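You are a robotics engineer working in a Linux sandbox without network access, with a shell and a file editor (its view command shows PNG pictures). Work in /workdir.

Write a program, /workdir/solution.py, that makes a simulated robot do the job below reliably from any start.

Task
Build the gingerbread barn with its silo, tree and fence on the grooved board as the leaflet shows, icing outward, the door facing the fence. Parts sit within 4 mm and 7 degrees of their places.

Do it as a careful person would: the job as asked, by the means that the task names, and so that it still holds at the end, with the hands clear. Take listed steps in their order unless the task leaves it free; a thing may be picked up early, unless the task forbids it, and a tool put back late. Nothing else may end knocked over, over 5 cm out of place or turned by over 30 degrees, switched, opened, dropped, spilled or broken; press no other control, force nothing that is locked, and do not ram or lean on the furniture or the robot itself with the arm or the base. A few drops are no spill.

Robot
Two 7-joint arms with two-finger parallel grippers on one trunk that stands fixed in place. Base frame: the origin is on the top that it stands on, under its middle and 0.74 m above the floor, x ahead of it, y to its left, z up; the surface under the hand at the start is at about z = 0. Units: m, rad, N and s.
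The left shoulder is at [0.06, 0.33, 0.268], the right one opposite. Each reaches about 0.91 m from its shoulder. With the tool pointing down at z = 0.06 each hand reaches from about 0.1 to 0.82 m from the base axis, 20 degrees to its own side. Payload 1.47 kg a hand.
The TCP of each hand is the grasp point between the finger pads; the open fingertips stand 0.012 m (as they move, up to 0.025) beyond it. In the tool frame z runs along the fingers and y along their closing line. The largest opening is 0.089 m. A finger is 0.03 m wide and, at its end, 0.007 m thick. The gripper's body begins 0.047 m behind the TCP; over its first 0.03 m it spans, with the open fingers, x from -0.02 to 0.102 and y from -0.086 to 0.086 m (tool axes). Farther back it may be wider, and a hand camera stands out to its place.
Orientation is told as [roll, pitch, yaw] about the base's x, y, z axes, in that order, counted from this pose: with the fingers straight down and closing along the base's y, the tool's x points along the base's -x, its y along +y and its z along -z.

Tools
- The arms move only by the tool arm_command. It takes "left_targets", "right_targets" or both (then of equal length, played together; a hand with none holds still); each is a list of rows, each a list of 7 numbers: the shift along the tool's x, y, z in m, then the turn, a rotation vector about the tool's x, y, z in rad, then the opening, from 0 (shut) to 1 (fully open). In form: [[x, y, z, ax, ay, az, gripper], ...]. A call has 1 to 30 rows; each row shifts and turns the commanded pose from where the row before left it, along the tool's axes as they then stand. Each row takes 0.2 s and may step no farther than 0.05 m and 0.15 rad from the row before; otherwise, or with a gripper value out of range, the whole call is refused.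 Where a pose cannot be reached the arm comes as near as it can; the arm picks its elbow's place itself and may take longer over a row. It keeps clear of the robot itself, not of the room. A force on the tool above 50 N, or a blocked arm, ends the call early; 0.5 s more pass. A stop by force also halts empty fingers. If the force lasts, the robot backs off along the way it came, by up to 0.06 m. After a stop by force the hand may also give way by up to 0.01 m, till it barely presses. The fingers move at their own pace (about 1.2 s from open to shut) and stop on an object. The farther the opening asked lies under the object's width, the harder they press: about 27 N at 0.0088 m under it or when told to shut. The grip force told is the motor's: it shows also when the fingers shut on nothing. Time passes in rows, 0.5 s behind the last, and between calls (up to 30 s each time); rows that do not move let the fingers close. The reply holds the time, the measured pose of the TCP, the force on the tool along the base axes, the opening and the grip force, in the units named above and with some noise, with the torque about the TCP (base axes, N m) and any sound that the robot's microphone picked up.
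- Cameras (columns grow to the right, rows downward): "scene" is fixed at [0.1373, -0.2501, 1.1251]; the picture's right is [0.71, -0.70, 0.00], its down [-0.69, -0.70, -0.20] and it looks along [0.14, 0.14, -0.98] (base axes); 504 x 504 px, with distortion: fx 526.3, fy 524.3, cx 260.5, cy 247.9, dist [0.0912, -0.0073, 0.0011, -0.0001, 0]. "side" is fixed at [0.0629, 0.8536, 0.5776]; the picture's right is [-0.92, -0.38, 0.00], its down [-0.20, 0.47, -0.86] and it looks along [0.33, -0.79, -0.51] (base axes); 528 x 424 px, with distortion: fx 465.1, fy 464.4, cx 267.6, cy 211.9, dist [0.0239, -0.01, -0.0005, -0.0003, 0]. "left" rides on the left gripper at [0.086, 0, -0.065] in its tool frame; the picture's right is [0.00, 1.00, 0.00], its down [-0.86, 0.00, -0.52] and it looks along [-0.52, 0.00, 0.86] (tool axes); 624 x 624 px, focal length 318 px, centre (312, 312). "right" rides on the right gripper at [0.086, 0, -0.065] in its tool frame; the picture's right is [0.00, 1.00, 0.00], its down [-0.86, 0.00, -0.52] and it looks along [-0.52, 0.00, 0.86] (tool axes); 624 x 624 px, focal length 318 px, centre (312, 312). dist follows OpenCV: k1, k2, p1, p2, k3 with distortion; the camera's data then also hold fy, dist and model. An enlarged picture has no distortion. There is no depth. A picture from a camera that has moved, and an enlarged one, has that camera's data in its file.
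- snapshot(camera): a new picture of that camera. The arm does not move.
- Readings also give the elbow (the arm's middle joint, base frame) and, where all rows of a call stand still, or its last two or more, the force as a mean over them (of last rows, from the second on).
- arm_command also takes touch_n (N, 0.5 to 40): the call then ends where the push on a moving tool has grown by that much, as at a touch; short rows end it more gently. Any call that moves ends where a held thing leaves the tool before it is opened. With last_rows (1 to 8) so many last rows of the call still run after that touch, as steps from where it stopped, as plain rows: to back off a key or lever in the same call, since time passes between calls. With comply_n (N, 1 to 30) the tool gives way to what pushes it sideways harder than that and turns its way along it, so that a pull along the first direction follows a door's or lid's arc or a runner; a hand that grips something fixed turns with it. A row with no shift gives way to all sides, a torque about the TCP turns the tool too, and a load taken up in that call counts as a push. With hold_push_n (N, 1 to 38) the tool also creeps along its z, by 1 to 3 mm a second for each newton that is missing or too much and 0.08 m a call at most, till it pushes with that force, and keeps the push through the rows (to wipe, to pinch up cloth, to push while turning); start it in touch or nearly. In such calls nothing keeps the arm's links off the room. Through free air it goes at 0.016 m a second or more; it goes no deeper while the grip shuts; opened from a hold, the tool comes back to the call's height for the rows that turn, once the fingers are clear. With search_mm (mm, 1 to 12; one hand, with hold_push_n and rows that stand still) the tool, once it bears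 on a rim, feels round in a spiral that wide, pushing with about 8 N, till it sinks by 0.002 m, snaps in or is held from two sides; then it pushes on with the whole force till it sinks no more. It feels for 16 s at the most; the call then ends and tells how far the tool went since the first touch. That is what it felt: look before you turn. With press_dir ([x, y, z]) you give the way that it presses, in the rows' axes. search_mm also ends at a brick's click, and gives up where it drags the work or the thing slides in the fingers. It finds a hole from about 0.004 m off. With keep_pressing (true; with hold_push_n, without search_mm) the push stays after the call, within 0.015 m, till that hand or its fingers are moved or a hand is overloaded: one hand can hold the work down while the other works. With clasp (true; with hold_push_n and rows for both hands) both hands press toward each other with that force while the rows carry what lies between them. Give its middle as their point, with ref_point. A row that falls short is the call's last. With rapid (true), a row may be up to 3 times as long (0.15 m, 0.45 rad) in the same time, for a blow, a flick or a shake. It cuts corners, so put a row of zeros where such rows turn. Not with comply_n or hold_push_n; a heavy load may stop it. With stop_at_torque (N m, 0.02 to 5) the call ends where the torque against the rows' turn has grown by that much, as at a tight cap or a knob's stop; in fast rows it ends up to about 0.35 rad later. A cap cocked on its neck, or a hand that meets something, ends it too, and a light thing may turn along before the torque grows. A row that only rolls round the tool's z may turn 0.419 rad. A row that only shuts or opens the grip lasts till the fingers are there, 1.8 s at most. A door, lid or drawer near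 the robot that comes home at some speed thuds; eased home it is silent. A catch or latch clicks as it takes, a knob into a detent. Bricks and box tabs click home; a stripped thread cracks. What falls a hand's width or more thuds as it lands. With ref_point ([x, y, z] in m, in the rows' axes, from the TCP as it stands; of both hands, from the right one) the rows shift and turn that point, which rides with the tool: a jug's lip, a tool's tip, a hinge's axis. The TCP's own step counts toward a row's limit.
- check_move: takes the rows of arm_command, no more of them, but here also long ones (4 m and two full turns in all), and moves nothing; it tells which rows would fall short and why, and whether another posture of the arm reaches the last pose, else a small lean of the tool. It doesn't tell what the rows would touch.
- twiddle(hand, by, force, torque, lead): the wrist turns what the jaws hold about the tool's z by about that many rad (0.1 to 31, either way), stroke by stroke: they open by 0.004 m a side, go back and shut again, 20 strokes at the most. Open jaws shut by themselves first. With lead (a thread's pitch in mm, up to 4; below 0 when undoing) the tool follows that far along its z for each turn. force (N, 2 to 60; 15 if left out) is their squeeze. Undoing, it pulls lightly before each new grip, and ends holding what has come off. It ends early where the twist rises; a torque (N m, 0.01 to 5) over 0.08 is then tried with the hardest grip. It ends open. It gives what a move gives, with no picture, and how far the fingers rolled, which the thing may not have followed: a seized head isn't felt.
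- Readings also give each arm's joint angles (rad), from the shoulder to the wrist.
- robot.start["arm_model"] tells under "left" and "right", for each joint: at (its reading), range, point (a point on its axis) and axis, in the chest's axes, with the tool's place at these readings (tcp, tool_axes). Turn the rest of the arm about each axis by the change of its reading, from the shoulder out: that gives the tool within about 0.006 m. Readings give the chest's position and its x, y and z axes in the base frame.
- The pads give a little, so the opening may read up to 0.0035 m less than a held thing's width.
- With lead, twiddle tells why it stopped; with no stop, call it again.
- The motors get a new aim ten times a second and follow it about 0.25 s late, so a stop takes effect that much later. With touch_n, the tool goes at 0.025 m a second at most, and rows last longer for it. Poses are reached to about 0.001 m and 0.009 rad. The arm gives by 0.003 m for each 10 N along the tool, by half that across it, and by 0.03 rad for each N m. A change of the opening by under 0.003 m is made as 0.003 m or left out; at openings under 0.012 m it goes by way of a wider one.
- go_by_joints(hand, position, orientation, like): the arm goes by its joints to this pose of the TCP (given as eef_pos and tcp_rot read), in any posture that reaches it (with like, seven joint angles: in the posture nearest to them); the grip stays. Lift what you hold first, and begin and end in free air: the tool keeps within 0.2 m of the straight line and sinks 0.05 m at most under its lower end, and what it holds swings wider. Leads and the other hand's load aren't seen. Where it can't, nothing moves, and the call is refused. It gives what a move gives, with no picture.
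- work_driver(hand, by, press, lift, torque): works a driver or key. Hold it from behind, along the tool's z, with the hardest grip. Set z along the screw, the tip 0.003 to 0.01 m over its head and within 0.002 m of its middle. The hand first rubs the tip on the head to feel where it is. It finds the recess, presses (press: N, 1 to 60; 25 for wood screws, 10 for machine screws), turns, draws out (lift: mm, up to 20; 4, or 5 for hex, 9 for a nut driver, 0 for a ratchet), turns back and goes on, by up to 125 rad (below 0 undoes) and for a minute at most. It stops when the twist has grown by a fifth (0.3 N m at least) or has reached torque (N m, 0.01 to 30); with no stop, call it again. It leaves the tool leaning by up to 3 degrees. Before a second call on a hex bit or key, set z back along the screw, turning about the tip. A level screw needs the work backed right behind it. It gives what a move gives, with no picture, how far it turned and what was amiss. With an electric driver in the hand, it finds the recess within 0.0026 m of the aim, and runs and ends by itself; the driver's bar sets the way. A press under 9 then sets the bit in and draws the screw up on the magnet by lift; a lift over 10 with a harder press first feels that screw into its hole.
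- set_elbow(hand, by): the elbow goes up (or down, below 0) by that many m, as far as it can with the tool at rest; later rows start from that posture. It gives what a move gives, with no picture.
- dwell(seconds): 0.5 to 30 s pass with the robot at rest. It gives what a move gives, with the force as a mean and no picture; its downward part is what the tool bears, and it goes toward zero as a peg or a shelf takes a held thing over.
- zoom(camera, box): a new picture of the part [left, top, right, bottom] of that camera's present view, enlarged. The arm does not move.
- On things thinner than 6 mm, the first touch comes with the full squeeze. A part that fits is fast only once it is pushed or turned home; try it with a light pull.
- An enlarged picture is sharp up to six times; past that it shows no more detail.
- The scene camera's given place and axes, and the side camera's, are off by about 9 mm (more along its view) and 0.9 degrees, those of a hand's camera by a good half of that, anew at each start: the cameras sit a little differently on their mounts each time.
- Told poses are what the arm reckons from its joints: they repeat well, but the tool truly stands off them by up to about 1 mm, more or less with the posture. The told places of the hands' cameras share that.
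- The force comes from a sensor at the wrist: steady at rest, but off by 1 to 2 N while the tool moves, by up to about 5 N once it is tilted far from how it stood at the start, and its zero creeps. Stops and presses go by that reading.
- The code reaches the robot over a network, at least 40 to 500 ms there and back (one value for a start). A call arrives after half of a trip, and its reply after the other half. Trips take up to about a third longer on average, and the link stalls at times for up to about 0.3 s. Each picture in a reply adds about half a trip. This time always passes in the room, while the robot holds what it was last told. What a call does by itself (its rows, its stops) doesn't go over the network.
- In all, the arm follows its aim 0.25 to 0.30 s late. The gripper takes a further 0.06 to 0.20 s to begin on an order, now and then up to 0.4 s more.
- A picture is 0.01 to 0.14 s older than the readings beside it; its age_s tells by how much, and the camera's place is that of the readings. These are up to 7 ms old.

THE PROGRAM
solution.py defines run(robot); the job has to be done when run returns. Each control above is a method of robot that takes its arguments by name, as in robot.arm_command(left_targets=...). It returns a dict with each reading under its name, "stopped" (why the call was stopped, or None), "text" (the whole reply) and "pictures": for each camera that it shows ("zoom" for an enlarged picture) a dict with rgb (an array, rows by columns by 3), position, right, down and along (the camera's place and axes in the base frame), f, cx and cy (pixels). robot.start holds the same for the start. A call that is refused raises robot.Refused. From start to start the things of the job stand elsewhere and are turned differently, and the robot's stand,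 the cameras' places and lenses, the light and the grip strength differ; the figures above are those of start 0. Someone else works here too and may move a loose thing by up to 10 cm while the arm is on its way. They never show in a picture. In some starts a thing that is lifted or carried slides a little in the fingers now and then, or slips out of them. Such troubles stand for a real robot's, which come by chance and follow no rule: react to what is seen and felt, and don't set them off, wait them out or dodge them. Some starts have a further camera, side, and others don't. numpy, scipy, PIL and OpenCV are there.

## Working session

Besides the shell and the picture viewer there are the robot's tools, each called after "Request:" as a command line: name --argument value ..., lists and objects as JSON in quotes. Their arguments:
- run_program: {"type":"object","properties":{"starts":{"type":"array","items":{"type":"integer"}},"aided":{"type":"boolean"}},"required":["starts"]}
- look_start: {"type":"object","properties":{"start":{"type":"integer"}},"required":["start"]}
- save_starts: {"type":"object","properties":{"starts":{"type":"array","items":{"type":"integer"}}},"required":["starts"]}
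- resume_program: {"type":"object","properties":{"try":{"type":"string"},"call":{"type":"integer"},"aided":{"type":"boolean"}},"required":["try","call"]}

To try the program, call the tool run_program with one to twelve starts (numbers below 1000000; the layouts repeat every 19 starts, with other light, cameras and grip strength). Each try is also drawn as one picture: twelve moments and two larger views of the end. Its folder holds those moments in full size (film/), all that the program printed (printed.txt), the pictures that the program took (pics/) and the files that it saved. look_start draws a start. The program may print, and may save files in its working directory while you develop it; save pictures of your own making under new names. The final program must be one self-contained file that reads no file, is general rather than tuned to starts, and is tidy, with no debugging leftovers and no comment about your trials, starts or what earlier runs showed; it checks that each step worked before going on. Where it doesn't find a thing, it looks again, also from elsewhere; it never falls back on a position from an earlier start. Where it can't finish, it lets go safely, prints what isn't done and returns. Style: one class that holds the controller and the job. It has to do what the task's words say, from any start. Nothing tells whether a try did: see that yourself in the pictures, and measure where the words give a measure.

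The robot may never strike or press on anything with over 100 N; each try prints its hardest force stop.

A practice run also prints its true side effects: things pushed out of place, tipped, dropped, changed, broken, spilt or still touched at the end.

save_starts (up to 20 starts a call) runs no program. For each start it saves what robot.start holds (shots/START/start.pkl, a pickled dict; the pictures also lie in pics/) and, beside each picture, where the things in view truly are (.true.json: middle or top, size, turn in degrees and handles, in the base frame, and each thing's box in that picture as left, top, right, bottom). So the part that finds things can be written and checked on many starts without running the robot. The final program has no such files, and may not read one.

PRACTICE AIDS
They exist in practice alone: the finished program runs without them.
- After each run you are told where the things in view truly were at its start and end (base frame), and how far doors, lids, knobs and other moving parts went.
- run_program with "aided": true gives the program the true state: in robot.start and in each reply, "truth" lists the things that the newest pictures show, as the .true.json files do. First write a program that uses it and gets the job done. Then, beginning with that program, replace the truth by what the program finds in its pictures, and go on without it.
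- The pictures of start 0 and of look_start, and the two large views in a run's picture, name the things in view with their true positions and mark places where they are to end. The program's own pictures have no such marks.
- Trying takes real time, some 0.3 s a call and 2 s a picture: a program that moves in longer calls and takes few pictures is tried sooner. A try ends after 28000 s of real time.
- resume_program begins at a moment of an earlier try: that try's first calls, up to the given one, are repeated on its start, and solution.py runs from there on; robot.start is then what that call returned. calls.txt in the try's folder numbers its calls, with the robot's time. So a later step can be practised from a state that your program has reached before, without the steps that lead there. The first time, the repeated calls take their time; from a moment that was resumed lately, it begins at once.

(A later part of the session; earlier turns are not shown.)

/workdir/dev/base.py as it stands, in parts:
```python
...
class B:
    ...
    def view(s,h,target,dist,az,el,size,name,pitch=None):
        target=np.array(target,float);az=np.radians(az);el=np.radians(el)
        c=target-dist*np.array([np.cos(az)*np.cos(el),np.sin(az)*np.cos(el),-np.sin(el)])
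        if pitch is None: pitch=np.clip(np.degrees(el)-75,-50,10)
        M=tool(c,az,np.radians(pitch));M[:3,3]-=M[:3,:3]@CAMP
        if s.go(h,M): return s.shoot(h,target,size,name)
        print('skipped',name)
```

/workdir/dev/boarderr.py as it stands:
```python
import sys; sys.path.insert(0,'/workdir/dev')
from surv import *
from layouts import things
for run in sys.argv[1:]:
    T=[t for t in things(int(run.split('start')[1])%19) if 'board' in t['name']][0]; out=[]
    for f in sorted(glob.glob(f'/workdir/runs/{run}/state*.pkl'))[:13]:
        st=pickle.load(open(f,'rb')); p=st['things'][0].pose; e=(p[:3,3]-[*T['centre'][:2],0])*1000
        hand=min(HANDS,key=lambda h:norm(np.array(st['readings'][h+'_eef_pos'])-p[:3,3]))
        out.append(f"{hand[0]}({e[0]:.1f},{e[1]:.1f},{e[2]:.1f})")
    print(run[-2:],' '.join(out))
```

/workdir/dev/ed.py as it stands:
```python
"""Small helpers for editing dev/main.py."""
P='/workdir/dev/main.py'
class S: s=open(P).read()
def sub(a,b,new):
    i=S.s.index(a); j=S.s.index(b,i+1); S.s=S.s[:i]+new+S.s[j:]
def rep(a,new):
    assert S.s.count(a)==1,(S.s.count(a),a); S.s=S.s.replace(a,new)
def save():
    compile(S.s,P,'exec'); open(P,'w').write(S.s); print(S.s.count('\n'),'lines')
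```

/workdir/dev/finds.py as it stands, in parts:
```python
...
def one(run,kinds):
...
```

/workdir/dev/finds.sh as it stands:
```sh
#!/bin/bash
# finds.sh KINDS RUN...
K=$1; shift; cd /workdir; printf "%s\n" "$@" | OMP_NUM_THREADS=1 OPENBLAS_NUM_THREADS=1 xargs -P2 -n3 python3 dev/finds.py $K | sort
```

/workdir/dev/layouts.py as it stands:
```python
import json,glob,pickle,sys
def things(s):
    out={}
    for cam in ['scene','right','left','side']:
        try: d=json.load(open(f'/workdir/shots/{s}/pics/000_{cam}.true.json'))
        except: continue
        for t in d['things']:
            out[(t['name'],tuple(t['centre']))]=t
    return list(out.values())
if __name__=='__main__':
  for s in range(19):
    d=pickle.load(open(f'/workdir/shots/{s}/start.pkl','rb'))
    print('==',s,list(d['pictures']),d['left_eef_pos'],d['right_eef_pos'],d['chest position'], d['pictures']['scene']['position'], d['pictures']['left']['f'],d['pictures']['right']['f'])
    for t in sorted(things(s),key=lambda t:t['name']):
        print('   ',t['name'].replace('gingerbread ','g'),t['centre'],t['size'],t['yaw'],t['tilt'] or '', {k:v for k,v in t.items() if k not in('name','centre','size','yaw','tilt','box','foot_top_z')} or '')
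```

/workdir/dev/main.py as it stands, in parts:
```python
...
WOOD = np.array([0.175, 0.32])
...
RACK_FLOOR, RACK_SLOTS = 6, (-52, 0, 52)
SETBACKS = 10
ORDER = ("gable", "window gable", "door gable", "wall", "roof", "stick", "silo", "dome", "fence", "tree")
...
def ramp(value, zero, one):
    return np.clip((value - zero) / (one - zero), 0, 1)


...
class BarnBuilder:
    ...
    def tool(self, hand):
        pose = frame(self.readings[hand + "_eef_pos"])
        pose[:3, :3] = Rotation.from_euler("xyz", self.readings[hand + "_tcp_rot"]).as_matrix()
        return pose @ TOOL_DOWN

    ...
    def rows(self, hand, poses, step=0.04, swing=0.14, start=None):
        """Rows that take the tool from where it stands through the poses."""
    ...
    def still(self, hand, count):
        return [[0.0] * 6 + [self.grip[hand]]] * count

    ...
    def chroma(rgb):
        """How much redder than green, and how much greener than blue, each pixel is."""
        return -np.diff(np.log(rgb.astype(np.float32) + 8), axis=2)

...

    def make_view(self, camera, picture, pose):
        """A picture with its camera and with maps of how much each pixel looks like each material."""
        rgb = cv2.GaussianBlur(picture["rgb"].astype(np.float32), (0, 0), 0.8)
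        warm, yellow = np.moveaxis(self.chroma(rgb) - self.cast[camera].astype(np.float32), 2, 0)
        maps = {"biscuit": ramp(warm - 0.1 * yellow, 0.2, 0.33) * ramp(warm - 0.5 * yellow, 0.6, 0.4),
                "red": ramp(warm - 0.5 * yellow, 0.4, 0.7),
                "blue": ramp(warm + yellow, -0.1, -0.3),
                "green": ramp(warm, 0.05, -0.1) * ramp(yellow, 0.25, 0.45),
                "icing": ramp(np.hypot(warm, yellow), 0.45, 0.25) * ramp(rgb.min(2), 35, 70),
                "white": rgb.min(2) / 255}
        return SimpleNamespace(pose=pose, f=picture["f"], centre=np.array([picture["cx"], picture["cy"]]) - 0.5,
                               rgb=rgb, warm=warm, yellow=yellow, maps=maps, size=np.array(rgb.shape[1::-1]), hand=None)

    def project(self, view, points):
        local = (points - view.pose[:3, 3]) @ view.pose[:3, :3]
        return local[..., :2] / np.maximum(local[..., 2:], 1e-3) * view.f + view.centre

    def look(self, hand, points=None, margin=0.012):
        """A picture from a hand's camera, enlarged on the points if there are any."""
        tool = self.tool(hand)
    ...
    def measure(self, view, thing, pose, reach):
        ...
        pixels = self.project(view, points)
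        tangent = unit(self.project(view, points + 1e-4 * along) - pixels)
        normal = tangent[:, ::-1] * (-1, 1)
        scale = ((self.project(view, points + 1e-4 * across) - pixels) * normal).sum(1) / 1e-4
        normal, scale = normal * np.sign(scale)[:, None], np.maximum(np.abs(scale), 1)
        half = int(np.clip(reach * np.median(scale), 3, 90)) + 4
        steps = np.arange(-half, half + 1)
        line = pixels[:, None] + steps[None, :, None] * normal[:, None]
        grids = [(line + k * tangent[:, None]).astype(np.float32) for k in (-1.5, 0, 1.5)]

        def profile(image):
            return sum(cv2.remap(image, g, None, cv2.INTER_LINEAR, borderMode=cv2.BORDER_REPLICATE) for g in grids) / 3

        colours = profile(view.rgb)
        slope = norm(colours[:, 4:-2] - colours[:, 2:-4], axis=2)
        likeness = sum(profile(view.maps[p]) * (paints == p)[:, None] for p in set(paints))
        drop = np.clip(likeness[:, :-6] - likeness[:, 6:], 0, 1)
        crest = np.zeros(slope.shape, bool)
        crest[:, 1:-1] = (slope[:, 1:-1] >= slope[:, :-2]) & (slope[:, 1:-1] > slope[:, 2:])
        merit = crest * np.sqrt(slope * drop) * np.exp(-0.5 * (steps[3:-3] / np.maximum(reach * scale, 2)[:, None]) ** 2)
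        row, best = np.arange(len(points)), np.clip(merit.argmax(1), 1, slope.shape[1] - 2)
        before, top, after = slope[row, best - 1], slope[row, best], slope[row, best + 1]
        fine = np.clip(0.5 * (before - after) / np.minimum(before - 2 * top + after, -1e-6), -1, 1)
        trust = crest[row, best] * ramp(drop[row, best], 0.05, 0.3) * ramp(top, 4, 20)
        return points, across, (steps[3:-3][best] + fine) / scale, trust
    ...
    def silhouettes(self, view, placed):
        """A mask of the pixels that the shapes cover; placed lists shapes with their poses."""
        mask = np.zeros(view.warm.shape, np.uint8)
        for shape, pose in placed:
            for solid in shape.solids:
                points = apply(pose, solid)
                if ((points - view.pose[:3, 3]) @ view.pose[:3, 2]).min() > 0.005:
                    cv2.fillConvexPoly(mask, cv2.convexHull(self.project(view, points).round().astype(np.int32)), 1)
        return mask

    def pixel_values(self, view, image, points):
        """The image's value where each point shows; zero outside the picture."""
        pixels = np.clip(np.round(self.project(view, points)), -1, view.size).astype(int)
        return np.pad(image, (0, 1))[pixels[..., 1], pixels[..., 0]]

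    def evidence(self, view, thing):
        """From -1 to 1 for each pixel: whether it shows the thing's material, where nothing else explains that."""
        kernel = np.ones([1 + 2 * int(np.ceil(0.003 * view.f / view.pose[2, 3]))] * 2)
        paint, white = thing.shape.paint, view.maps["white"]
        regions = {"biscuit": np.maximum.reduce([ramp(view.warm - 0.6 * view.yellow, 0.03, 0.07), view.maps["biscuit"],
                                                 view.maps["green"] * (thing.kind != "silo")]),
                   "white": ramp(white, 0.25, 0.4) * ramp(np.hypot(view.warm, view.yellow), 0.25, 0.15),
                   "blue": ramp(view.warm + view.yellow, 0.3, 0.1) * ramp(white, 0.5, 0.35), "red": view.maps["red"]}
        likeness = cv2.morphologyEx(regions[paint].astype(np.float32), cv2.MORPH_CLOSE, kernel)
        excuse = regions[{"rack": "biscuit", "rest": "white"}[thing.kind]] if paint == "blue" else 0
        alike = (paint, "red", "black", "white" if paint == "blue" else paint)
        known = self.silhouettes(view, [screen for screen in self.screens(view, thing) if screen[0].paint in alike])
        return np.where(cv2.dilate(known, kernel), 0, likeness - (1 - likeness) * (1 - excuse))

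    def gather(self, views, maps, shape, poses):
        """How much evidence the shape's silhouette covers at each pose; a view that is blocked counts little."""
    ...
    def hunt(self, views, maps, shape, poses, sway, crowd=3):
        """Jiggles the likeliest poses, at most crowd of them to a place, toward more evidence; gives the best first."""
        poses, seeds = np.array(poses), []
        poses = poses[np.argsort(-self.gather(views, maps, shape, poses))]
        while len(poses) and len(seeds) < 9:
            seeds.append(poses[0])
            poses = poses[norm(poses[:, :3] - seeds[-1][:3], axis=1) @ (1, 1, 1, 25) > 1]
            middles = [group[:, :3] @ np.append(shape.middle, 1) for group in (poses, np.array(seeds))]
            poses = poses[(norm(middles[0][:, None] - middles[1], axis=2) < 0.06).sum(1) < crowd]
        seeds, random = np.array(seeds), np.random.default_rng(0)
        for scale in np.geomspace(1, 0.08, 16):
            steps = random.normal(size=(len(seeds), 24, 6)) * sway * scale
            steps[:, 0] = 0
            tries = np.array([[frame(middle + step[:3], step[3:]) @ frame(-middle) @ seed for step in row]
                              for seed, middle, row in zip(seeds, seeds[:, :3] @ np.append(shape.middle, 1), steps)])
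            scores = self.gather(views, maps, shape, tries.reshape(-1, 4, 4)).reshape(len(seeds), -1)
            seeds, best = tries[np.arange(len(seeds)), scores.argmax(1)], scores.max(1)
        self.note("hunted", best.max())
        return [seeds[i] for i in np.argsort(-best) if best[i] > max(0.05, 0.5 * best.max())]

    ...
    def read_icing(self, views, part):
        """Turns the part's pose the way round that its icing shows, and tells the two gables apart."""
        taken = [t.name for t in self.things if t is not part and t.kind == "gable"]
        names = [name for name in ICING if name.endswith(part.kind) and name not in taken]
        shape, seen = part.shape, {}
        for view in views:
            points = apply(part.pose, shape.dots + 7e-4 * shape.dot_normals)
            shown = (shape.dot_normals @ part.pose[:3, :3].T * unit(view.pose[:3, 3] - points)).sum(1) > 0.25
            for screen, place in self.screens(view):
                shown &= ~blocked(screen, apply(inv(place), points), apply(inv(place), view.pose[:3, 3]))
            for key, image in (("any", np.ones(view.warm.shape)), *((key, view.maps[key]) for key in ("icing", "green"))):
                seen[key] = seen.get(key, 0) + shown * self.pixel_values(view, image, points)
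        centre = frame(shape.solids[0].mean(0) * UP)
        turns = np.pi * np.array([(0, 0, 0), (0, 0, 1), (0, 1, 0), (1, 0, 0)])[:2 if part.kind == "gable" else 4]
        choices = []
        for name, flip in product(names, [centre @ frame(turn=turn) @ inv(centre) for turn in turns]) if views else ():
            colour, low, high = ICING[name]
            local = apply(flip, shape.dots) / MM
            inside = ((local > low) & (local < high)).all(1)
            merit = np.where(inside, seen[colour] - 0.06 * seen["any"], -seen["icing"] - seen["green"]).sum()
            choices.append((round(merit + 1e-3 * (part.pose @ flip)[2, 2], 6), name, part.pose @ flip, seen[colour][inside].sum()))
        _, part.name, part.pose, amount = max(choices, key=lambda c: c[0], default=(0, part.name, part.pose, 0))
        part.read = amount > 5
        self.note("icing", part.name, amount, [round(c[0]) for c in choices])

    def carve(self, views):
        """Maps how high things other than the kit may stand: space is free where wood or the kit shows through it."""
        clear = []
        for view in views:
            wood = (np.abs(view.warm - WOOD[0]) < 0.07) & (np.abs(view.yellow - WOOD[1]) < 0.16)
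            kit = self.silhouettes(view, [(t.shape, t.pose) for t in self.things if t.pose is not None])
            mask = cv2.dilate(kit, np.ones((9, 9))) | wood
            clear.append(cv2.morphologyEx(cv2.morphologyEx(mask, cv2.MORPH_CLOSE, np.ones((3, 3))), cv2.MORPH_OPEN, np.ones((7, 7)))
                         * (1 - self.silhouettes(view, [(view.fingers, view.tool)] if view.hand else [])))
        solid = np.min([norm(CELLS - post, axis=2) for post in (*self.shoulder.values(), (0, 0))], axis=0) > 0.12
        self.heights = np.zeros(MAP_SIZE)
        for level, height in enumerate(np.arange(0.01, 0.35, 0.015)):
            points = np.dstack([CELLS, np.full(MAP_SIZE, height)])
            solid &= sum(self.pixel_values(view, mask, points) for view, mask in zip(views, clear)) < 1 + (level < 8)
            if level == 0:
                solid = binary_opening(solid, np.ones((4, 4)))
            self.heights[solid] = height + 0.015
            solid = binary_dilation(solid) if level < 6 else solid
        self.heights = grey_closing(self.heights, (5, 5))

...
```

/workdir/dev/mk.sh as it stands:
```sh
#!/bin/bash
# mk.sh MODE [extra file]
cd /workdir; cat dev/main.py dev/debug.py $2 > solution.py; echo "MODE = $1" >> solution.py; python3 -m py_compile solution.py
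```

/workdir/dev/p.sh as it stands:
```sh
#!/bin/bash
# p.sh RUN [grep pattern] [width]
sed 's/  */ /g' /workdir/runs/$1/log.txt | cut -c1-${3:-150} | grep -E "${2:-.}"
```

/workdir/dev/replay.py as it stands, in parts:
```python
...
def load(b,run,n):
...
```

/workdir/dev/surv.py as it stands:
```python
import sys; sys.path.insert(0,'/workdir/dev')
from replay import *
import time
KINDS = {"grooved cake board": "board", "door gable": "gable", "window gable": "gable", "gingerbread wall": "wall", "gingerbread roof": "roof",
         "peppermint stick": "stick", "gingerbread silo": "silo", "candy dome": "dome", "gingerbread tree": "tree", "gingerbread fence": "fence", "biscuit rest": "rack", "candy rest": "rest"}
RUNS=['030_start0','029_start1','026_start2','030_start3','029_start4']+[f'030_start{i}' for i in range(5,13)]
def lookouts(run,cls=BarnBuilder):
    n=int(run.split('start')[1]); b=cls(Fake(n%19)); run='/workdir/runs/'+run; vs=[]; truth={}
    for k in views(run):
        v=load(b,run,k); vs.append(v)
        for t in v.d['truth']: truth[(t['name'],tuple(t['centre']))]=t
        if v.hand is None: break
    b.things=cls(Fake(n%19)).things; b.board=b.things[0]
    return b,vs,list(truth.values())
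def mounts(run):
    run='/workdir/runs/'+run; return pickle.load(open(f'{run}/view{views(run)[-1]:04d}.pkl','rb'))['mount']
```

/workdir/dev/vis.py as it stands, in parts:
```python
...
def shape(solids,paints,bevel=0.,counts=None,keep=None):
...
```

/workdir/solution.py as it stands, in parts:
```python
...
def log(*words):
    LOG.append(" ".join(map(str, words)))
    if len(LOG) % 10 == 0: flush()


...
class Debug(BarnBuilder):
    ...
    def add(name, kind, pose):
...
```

```bash
cd /workdir; dev/p.sh 040_start37 "calibrated" 200; dev/p.sh 040_start37 . 140 | awk -F'[[ ]' '$2>=122 && $2<=222' | grep -v "ends\|slide " | cut -c1-125; echo; dev/p.sh 040_start39 . 260 | sed -n '/^\[308/,/TROUBLE/p'; python3 dev/boarderr.py 040_start37 040_start34 040_start38
```

```text
[74 t=172.3] calibrated left 6 0.792 [-2.19 -4.87 0.01 -0.03 0.01 3.99 0.04 -1.94 2.38 5.99 5.1 -5.37]
[98 t=219.0] calibrated right 6 0.8576 [ 0.98 0.59 0.04 -0.04 -0.02 -0.13 -0.05 0.45 10.53 3.66 1.49 -4.74]
[122 t=311.0] plan window gable left 0 0.457 0
[129 t=323.1] refine window gable 0.9755 [ 0. 0.43 -0.26] [-0.6 -1.7 -0.02]
[133 t=333.0] gripped window gable 6.8 7.4
[138 t=345.2] near seat 0.7975 [-1.52 0.1 0. ] [-1.52 0.1 0. ]
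[139 t=345.2] in hand window gable 0.9091 [ 0. -1.42 -0. ] [ 5.02 -0. 4.32]
[139 t=345.2] near seat 0.881 [ 0.16 -0.14 -0. ] [-1.36 -0.04 -0. ]
[141 t=349.3] in hand window gable 0.8831 [ 0. -1.44 -0. ] [ 5.33 -0. 4. ]
[141 t=349.3] near seat 0.8604 [ 0.07 -0.03 -0. ] [-1.29 -0.07 -0. ]
[142 t=354.5] lowered window gable 0 True 8.483 [0. 0. 0.] [-0.2 0.77 8.48]
[144 t=356.0] in hand window gable 0.8961 [ 0. -1.33 -0. ] [ 5.6 -0. 2.68]
[144 t=356.0] near seat 0.8569 [-0.47 -0.26 -0. ] [-1.76 -0.33 -0.01]
[145 t=360.6] lowered window gable 1 True 9.775 [ 0.11 -1.09 0. ] [-1.25 -0.52 9.78]
[147 t=362.1] in hand window gable 0.8701 [ 0. -1.33 -0. ] [ 5.58 -0. 2.72]
[147 t=362.1] near seat 0.8858 [ 0.09 0.12 -0. ] [-1.68 -0.21 -0.01]
[148 t=366.9] lowered window gable 2 True 9.776 [-0.11 1.09 -0. ] [ 0.83 -0.71 9.78]
[150 t=368.4] in hand window gable 0.8831 [ 0. -1.34 -0. ] [ 5.55 -0. 2.82]
[150 t=368.4] near seat 0.8065 [ 0.2 -0.04 -0. ] [-1.48 -0.25 -0.01]
[151 t=373.0] lowered window gable 3 True 9.389 [-0.9 -0.64 -0.01] [-1.09 0.79 9.39]
[153 t=374.6] in hand window gable 0.8831 [ 0. -1.34 -0. ] [ 5.59 -0. 2.8 ]
[153 t=374.6] near seat 0.8641 [ 0.16 0.22 -0. ] [-1.32 -0.04 -0.01]
[154 t=379.0] lowered window gable 4 True 10.28 [ 1.01 -0.45 0.01] [-0.99 -1. 10.28]
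[156 t=380.5] in hand window gable 0.8734 [ 0. -1.32 -0. ] [ 5.68 -0. 2.5 ]
[156 t=380.5] near seat 0.9052 [-0.11 -0.21 -0. ] [-1.42 -0.25 -0.01]
[157 t=387.7] lowered window gable 5 True -0.7058 [-1.01 0.45 -0.01] [ 0.21 0.96 -0.71]
[161 t=392.8] near seat 0.7125 [ 0.17 0.39 -0. ] [-1.26 0.14 -0.01]
[161 t=392.8] inspect window gable 0.9297 [ 0.1 0.61 -0.24] [ 8.53 -0.97 7.61]
[165 t=400.5] plan door gable left 0 0.1 0
[172 t=412.1] refine door gable 0.9238 [-0.33 0.14 -0.28] [ 0.6 -0.93 -1.99]
[176 t=420.9] gripped door gable 6 20.3
[180 t=426.7] gripped door gable 6.4 5
[184 t=433.2] near seat 0.7089 [-1.59 0.52 -0. ] [-1.59 0.52 -0. ]
[185 t=433.2] in hand door gable 0.8158 [ 0. -1.51 -0. ] [ 5.79 -0. 3.99]
[185 t=433.2] near seat 0.8074 [-0. -0.2 -0. ] [-1.59 0.32 -0.01]
[187 t=437.3] in hand door gable 0.8519 [ 0. -1.49 -0. ] [ 5.36 -0. 4.47]
[187 t=437.3] near seat 0.8133 [ 0.18 -0.51 -0. ] [-1.42 -0.2 -0.01]
[188 t=442.1] lowered door gable 0 True 9.644 [0. 0. 0.] [-0.42 0.66 9.64]
[190 t=443.6] in hand door gable 0.8642 [ 0. -1.34 -0. ] [ 5.82 -0. 2.49]
[190 t=443.6] near seat 0.7497 [ 0.16 0.08 -0. ] [-1.26 -0.12 -0.01]
[191 t=448.4] lowered door gable 1 True 9.652 [-0.11 1.09 -0. ] [-0.6 0.27 9.65]
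[193 t=449.9] in hand door gable 0.8642 [ 0. -1.33 -0. ] [ 5.57 -0. 2.78]
[193 t=449.9] near seat 0.805 [-0.13 -0.11 -0. ] [-1.39 -0.23 -0.01]
[194 t=453.8] lowered door gable 2 True 11.26 [ 0.11 -1.09 0. ] [ 1.05 -0.15 11.26]
[196 t=455.3] in hand door gable 0.8765 [ 0. -1.32 -0. ] [ 5.52 -0. 2.79]
[196 t=455.3] near seat 0.8648 [-0.22 0.06 -0. ] [-1.61 -0.17 -0.02]
[197 t=460.2] lowered door gable 3 True 9.151 [0.9 0.64 0.01] [-0.99 0.97 9.15]
[199 t=461.8] in hand door gable 0.8642 [ 0. -1.29 -0. ] [ 5.76 -0. 2.13]
[199 t=461.8] near seat 0.7822 [ 0.38 0.14 -0. ] [-1.23 -0.03 -0.02]
[200 t=466.4] lowered door gable 4 True 9.671 [-1.01 0.45 -0.01] [-0.56 -1.22 9.67]
[202 t=467.9] in hand door gable 0.8519 [ 0. -1.53 -0. ] [ 5.04 -0. 5.24]
[202 t=467.9] near seat 0.7923 [-0.2 0.19 -0. ] [-1.43 0.16 -0.02]
[204 t=470.9] in hand door gable 0.8625 [ 0. -1.52 -0. ] [ 4.82 -0. 5.55]
[204 t=470.9] near seat 0.7673 [ 0.02 -0.19 -0. ] [-1.41 -0.03 -0.02]
[205 t=475.5] lowered door gable 5 True 10.26 [ 1.01 -0.45 0.01] [ 0.03 1.28 10.26]
[207 t=477.1] in hand door gable 0.8718 [ 0. -1.26 -0. ] [ 5.92 -0. 1.67]
[207 t=477.1] near seat 0.7598 [-0.14 -0.13 -0. ] [-1.55 -0.16 -0.03]
[209 t=479.8] in hand door gable 0.8765 [ 0. -1.3 -0. ] [ 5.66 -0. 2.4 ]
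[209 t=479.8] near seat 0.8333 [ 0.08 0.01 -0. ] [-1.48 -0.15 -0.03]
[210 t=483.9] lowered door gable 6 True 10.78 [-0.9 -0.64 -0.01] [ 0.54 -1. 10.78]
[212 t=485.4] in hand door gable 0.8148 [ 0. -1.51 -0. ] [ 4.89 -0. 5.27]
[212 t=485.4] near seat 0.8897 [ 0.16 -0.02 -0. ] [-1.31 -0.17 -0.03]
[214 t=488.0] in hand door gable 0.8375 [ 0. -1.53 -0. ] [ 5.04 -0. 5.3 ]
[214 t=488.0] near seat 0.7402 [ 0.12 0.11 -0. ] [-1.19 -0.06 -0.03]
[215 t=493.2] lowered door gable 7 True 7.171 [0.79 1.74 0.01] [-1.21 0.86 7.17]
[217 t=494.7] in hand door gable 0.8182 [ 0. -1.24 -0. ] [ 5.93 -0. 1.47]
[217 t=494.7] near seat 0.8211 [-0.19 -0.3 -0. ] [-1.39 -0.36 -0.04]
[219 t=497.3] in hand door gable 0.8765 [ 0. -1.29 -0. ] [ 5.62 -0. 2.39]
[219 t=497.3] near seat 0.8519 [-0.11 0.51 -0. ] [-1.5 0.15 -0.04]
[220 t=504.4] lowered door gable 8 True -0.1076 [-1.12 1.55 -0.01] [-1. -1.07 -0.11]

[308 t=648.1] plan roof right 0 4.807 28
[311 t=653.7] refine roof 0.9219 [ 1.48 0.45 -0.11] [-1.03 -0.48 0.44]
[315 t=661.9] gripped roof 18.4 8
 [317 check_move] right hand would fall short: row 9, 10 (row 9: the arm would meet the other arm; short by 0.009 m and 0.07 rad; no clear posture reaches the last pose from here; it does with the tool turned by [-0.105, 0.244, -0.035] rad about th
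 [321 check_move] right hand would fall short: row 9, 10 (row 9: the arm would meet the other arm; short by 0.03 m and 0.017 rad; no clear posture reaches the last pose from here; it does with the tool turned by [-0.105, 0.244, -0.035] rad about th
[321 t=672.0] TROUBLE the right hand finds no way
37 l(0.4,0.0,0.0) l(-0.8,0.1,0.0) l(-0.7,0.5,0.0) r(-0.2,-0.1,0.0) l(0.2,1.1,0.7) l(0.7,0.4,0.7) l(0.0,1.1,0.3) l(-0.6,0.9,0.3) r(0.4,0.1,0.3) l(-1.0,0.7,0.3) l(0.3,-0.1,0.3)
34 l(0.6,0.6,0.0) l(-0.3,0.8,-0.0) l(-0.1,0.3,-0.0) l(0.1,0.7,-0.0) l(-0.1,0.9,-0.2) l(-0.3,0.1,-0.2) l(-0.3,0.1,-0.2) r(0.0,0.9,0.0) l(-0.0,0.8,0.2) l(0.1,0.7,0.2) r(1.1,0.9,0.2) l(-0.0,0.9,0.2) r(0.7,0.1,0.2)
38 l(0.2,-0.3,0.0) r(0.3,-0.4,0.0) l(0.2,-0.5,0.0) l(-0.7,-1.0,0.0) l(-0.0,-0.7,-0.1) r(0.2,-0.7,-0.1) l(0.0,-0.6,-0.3) l(-0.1,-0.9,-0.3) r(0.2,-1.0,-0.3) r(0.2,-1.0,-0.3) r(0.2,-0.6,-0.2) r(0.5,-0.2,-0.2) l(-0.3,-0.3,-0.2)
```

```bash
cd /workdir
export OMP_NUM_THREADS=1 OPENBLAS_NUM_THREADS=1; /usr/bin/env python3 - <<'E'
import sys,resource,time; sys.path.insert(0,'/workdir/dev')
from finds import *
r=lambda:resource.getrusage(0).ru_maxrss/1024
print('imports',r())
t=time.time(); one('040_start31','board,rack,rest,dome,roof,silo,stick'.split(',')); print('survey',r(),time.time()-t)
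E
python3 - <<'E'
import sys; sys.path.insert(0,'dev')
from ed import *
sub('''    def make_view(self, camera, picture, pose):''','''    def project(self, view, points):''','''    def make_view(self, camera, picture, pose):
        """A smoothed picture with its camera's pose, lens and tint."""
        rgb = cv2.GaussianBlur(picture["rgb"].astype(np.float32), (0, 0), 0.8)
        return SimpleNamespace(pose=pose, f=picture["f"], centre=np.array([picture["cx"], picture["cy"]]) - 0.5,
                               rgb=rgb, cast=self.cast[camera], size=np.array(rgb.shape[1::-1]), hand=None)

    def hues(self, view, rgb):
        """For colours from a view: how warm and how yellow they are, and how much they look like each material."""
        warm, yellow = np.moveaxis(self.chroma(rgb) - view.cast.astype(np.float32), 2, 0)
        least = np.minimum(np.minimum(rgb[..., 0], rgb[..., 1]), rgb[..., 2])
        return {"warm": warm, "yellow": yellow,
                "biscuit": ramp(warm - 0.1 * yellow, 0.2, 0.33) * ramp(warm - 0.5 * yellow, 0.6, 0.4),
                "red": ramp(warm - 0.5 * yellow, 0.4, 0.7),
                "blue": ramp(warm + yellow, -0.1, -0.3),
                "green": ramp(warm, 0.05, -0.1) * ramp(yellow, 0.25, 0.45),
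                "icing": ramp(np.hypot(warm, yellow), 0.45, 0.25) * ramp(least, 35, 70),
                "white": least / 255}

''')
sub('''        grids = [(line + k * tangent''','''        drop = np.clip(likeness''','''        colours = sum(cv2.remap(view.rgb, (line + k * tangent[:, None]).astype(np.float32), None, cv2.INTER_LINEAR,
                                borderMode=cv2.BORDER_REPLICATE) for k in (-1.5, 0, 1.5)) / 3
        slope, hues = norm(colours[:, 4:-2] - colours[:, 2:-4], axis=2), self.hues(view, colours)
        likeness = sum(hues[paint] * (paints == paint)[:, None] for paint in set(paints))
''')
rep("np.zeros(view.warm.shape, np.uint8)","np.zeros(view.size[::-1], np.uint8)")
sub('''        paint, white = thing.shape.paint, view.maps["white"]''','''        likeness = cv2.morph''','''        paint, hues = thing.shape.paint, self.hues(view, view.rgb)
        warm, yellow, white = hues["warm"], hues["yellow"], hues["white"]
        regions = {"biscuit": np.maximum.reduce([ramp(warm - 0.6 * yellow, 0.03, 0.07), hues["biscuit"],
                                                 hues["green"] * (thing.kind != "silo")]),
                   "white": ramp(white, 0.25, 0.4) * ramp(np.hypot(warm, yellow), 0.25, 0.15),
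                   "blue": ramp(warm + yellow, 0.3, 0.1) * ramp(white, 0.5, 0.35), "red": hues["red"]}
''')
rep('''            for key, image in (("any", np.ones(view.warm.shape)), *((key, view.maps[key]) for key in ("icing", "green"))):
                seen[key] = seen.get(key, 0) + shown * self.pixel_values(view, image, points)
''','''            hues = {"any": np.ones(view.size[::-1]), **self.hues(view, view.rgb)}
            for key in ("any", "icing", "green"):
                seen[key] = seen.get(key, 0) + shown * self.pixel_values(view, hues[key], points)
''')
rep('''            wood = (np.abs(view.warm - WOOD[0]) < 0.07) & (np.abs(view.yellow - WOOD[1]) < 0.16)
''','''            wood = (np.abs(self.chroma(view.rgb) - view.cast - WOOD) < (0.07, 0.16)).all(2)
''')
rep('''        poses = poses[np.argsort(-self.gather(views, maps, shape, poses))]
''','''        batches = np.array_split(poses, 1 + len(poses) // 250)
        poses = poses[np.argsort(-np.concatenate([self.gather(views, maps, shape, batch) for batch in batches]))]
''')
save()
E
python3 - <<'E'
import sys,resource,time; sys.path.insert(0,'/workdir/dev')
from finds import *
r=lambda:resource.getrusage(0).ru_maxrss/1024
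print('imports',r())
t=time.time(); one('040_start31','board,rack,rest,dome,roof,silo,stick'.split(',')); print('survey',r(),time.time()-t)
b,vs,_=lookouts('040_start31',B); b.notes=[]; print(b.evidence(vs[0],b.things[1]).dtype,b.evidence(vs[0],b.things[6]).dtype)
E
```

```text
imports 78.6171875
040_start31 boar 4.3/0.66 | rack 1.9/0.57 | rack 1.8/0.54 | rest 1.2/0.75 | stic 0.0/0.96 | dome 4.3/0.85 | roof 4.1/0.50 | roof 4.1/0.43 | silo 2.2/0.38
survey 475.90234375 16.95056700706482
1530 lines
imports 79.0625
040_start31 boar 4.3/0.66 | rack 1.9/0.49 | rack 1.8/0.46 | rest 1.2/0.52 | stic 0.0/0.96 | dome 4.3/0.85 | roof 4.1/0.47 | roof 4.1/0.40 | silo 2.2/0.35
survey 225.2734375 16.088004112243652
float32 float32
```

```bash
cd /workdir; R="040_start31 040_start32 040_start34 040_start36 040_start37 040_start38"; dev/finds.sh board,rack,rest,dome,roof,silo,stick $R | cut -c10-; python3 - <<'E'
import sys; sys.path.insert(0,'dev')
from ed import *
sub('''        colours = sum(cv2.remap(view.rgb''','''        drop = np.clip(likeness''','''        strips = [cv2.remap(view.rgb, (line + k * tangent[:, None]).astype(np.float32), None, cv2.INTER_LINEAR,
                            borderMode=cv2.BORDER_REPLICATE) for k in (-1.5, 0, 1.5)]
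        colours, hues = sum(strips) / 3, [self.hues(view, strip) for strip in strips]
        slope = norm(colours[:, 4:-2] - colours[:, 2:-4], axis=2)
        likeness = sum(hue[paint] * (paints == paint)[:, None] for hue, paint in product(hues, set(paints))) / 3
''')
save()
E
dev/finds.sh board,rack,rest,dome,roof,silo,stick $R | cut -c10-; for r in $R; do dev/p.sh $r "found (rack|rest|silo|roof)" | awk '{k=$4; if($5>m[k])m[k]=$5} END{for(k in m) printf "%s %s ", k, m[k]; print ""}'; done
```

```text
31 boar 4.3/0.66 | rack 1.9/0.49 | rack 1.8/0.46 | rest 1.2/0.52 | stic 0.0/0.96 | dome 4.3/0.85 | roof 4.1/0.47 | roof 4.1/0.40 | silo 2.2/0.35
32 boar 4.1/0.70 | rack 1.7/0.56 | rack 1.7/0.53 | rest 1.3/0.74 | stic 0.0/0.94 | dome 4.2/0.89 | roof 4.5/0.54 | roof 4.5/0.41 | silo 2.0/0.37
34 boar 4.3/0.65 | rack 1.9/0.54 | rack 1.9/0.43 | rest 1.2/0.61 | stic 0.0/0.98 | dome 4.1/0.80 | roof 3.4/0.39 | roof 3.4/0.27 | silo 2.9/0.43
36 boar 4.0/0.71 | rack 1.8/0.61 | rack 1.8/0.41 | rest 1.3/0.59 | stic 0.0/0.95 | dome 4.0/0.97 | roof 3.7/0.50 | roof 3.7/0.43 | silo 1.6/0.41
37 boar 4.2/0.66 | rack 2.1/0.51 | rack 1.9/0.49 !!17 | rest 1.5/0.67 | stic 0.0/0.00 !!999 | dome 3.0/0.76 | roof 3.4/0.59 | roof 3.4/0.37 | silo 1.6/0.37
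38 boar 4.5/0.69 | rack 1.9/0.48 | rack 1.9/0.48 | rest 1.7/0.77 | stic 0.0/0.96 | dome 4.1/0.99 | roof 3.3/0.64 | roof 3.1/0.34 | silo 2.4/0.42
1531 lines
31 boar 4.3/0.66 | rack 1.9/0.57 | rack 1.8/0.54 | rest 1.2/0.75 | stic 0.0/0.96 | dome 4.3/0.85 | roof 4.1/0.49 | roof 4.1/0.42 | silo 2.2/0.39
32 boar 4.1/0.70 | rack 1.7/0.67 | rack 1.7/0.62 | rest 1.3/0.89 | stic 0.0/0.94 | dome 4.2/0.89 | roof 4.5/0.57 | roof 4.5/0.43 | silo 2.0/0.39
34 boar 4.3/0.64 | rack 1.9/0.63 | rack 1.9/0.51 | rest 1.2/0.70 | stic 0.0/0.98 | dome 4.1/0.80 | roof 3.4/0.40 | roof 3.4/0.32 | silo 2.9/0.42
36 boar 4.0/0.71 | rack 1.8/0.70 | rack 1.8/0.49 | rest 1.3/0.71 | stic 0.0/0.95 | dome 4.0/0.97 | roof 3.7/0.50 | roof 3.7/0.49 | silo 1.6/0.41
37 boar 4.2/0.66 | rack 2.1/0.59 | rack 1.9/0.41 | rest 1.5/0.75 | stic 0.0/0.98 | dome 3.0/0.76 | roof 3.4/0.60 | roof 3.4/0.37 | silo 1.6/0.38
38 boar 4.5/0.69 | rack 1.9/0.56 | rack 1.9/0.55 | rest 1.7/0.86 | stic 0.0/0.96 | dome 4.1/0.99 | roof 3.3/0.66 | roof 3.1/0.39 | silo 2.4/0.44
rest 0.7634 silo 0.3978 roof 0.5156 rack 0.6021 
rest 0.8903 silo 0.3892 roof 0.5703 rack 0.6686 
rest 0.7199 silo 0.4304 roof 0.388 rack 0.6292 
rest 0.7068 silo 0.4209 roof 0.513 rack 0.7033 
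rest 0.75 silo 0.4056 roof 0.8423 rack 0.6128 
rest 0.8533 silo 0.479 roof 0.459 rack 0.5638 
```

```bash
cd /workdir; grep -l "left the tool" runs/*/log.txt runs/*/printed.txt 2>/dev/null; for f in $(grep -l "left the tool" runs/*/log.txt); do echo $f; grep -B3 -m1 "left the tool" $f | cut -c1-140; done; sed -n 420,426p runs/040_start38/calls.txt; echo; grep -h SLID runs/0[34]*/log.txt | awk '{print $4, $NF}' | sort | uniq -c | awk '{printf "%s:%s ", $2, $3}'; echo; grep -c SLID runs/039*/log.txt runs/040*/log.txt | tr '\n' ' '
```

```text
runs/029_start1/log.txt
runs/030_start12/log.txt
runs/038_start2/log.txt
runs/040_start38/log.txt
runs/029_start1/printed.txt
runs/038_start2/printed.txt
runs/040_start38/printed.txt
runs/029_start1/log.txt
[187 t=311.4] gripped wall 6 23.5
[191 t=316.8] gripped wall 5.6 26.8
[195 t=321.9] gripped wall 6 5
   [198 arm_command] stopped in row 6 (right hand): the held thing left the tool; the commanded pose is now the measured one
runs/030_start12/log.txt
[232 t=466.8] plan roof right 0 2.272 15
[235 t=472.8] refine roof 0.9531 [-0.72  0.63  0.18] [-0.65 -0.74 -5.13]
[239 t=480.4] gripped roof 18.9 5
   [242 arm_command] heard: thud | stopped in row 9 (right hand): the held thing left the tool; the commanded pose is now the measured one
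runs/038_start2/log.txt
[117 t=1357.7] refine dome 0.8966 [ 0.7  -0.46  0.42] [-0.08  0.01  1.98]
[121 t=1364.1] gripped dome 39.7 16.2
[125 t=1368.8] gripped dome 39.7 15.4
   [128 arm_command] heard: thud | stopped in row 7 (right hand): the held thing left the tool; the commanded pose is now the measured one
runs/040_start38/log.txt
[415 t=939.2] refine dome 0.9098 [-0.7  -0.13  0.25] [  0.07  -0.14 -61.41]
[419 t=947.3] gripped dome 39.6 17.2
[423 t=953.1] gripped dome 39.6 15.1
   [424 arm_command] stopped in row 4 (right hand): the held thing left the tool; the commanded pose is now the measured one
420 948.8 s arm_command
421 950.2 s arm_command
422 951.8 s arm_command
423 953.1 s arm_command
424 954.8 s arm_command
425 957.4 s arm_command
426 958.7 s arm_command

dome:3 dome:4 door:22 door:6 door:7 fence:3 roof:-4 roof:-5 roof:0 roof:3 roof:38 roof:40 silo:16 tree:5 wall:4 wall:6 wall:7 window:4 window:6 
runs/039_start22/log.txt:0 runs/039_start24/log.txt:3 runs/039_start25/log.txt:0 runs/039_start26/log.txt:0 runs/039_start27/log.txt:1 runs/039_start28/log.txt:9 runs/039_start29/log.txt:2 runs/039_start30/log.txt:0 runs/040_start30/log.txt:0 runs/040_start31/log.txt:0 runs/040_start32/log.txt:0 runs/040_start33/log.txt:0 runs/040_start34/log.txt:5 runs/040_start35/log.txt:0 runs/040_start36/log.txt:1 runs/040_start37/log.txt:0 runs/040_start38/log.txt:1 runs/040_start39/log.txt:0 runs/040_start42/log.txt:0 
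```

```bash
cd /workdir; cat > dev/x_drop.py <<'E'

import os, json


class Dropper(Debug):
    """Practice only: opens the fingers on given parts, some rows into the carry."""
    def __init__(self, robot):
        super().__init__(robot)
        for i, plan in enumerate(json.load(open("/workdir/dev/drops.json"))):
            try: os.mkdir(f"/tmp/claims/{i}")
            except FileExistsError: continue
            break
        self.drops = dict(plan); print("drops", plan); log("drops", plan)
    def pending(self):
        todo = super().pending()
        if not self.drops and not any(t.name in self.wanted for t in todo): return []
        self.wanted = getattr(self, "wanted", None) or list(self.drops)
        need = set(self.wanted) | {"gable"}
        if "dome" in need: need.add("silo")
        if "stick" in need: need.add("roof")
        if "roof" in need: need.add("wall")
        if "wall" in need: need |= {"window gable", "door gable"}
        if "window gable" not in need and "door gable" not in need: need.discard("gable")
        return [t for t in todo if t.name in need]
    def send(self, hand, rows, **o):
        part = self.load[hand]
        if part is not None and part.name in self.drops and len(rows) > 9 and not o:
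            k = self.drops.pop(part.name)
            super().send(hand, rows[:k])
            wide = min(1.0, self.grip[hand] + 0.1)
            super().send(hand, [[0.0] * 6 + [wide]] * 3)
            super().send(hand, self.still(hand, 3))
            log("DROPPED", part.name, self.tool(hand)[:3, 3] * 1000)
            return "the held thing left the tool"
        return super().send(hand, rows, **o)
E
cat > dev/drops.sh <<'E'
#!/bin/bash
# drops.sh 'json list of plans'
rm -rf /tmp/claims; mkdir -p /tmp/claims; chmod 777 /tmp/claims; echo "$1" > /workdir/dev/drops.json; /workdir/dev/mk.sh Dropper /workdir/dev/x_drop.py
E
chmod +x dev/drops.sh; sed -i 's/^SETBACKS = 10/SETBACKS = 10/' dev/main.py
dev/drops.sh '[[["window gable",2]],[["door gable",6]],[["wall",1]],[["wall",6]],[["fence",2]],[["tree",5]],[["silo",4]],[["stick",3]]]'; echo "SETBACKS = 3" >> solution.py; tail -3 solution.py
```

```text
        return super().send(hand, rows, **o)
MODE = Dropper
SETBACKS = 3
```

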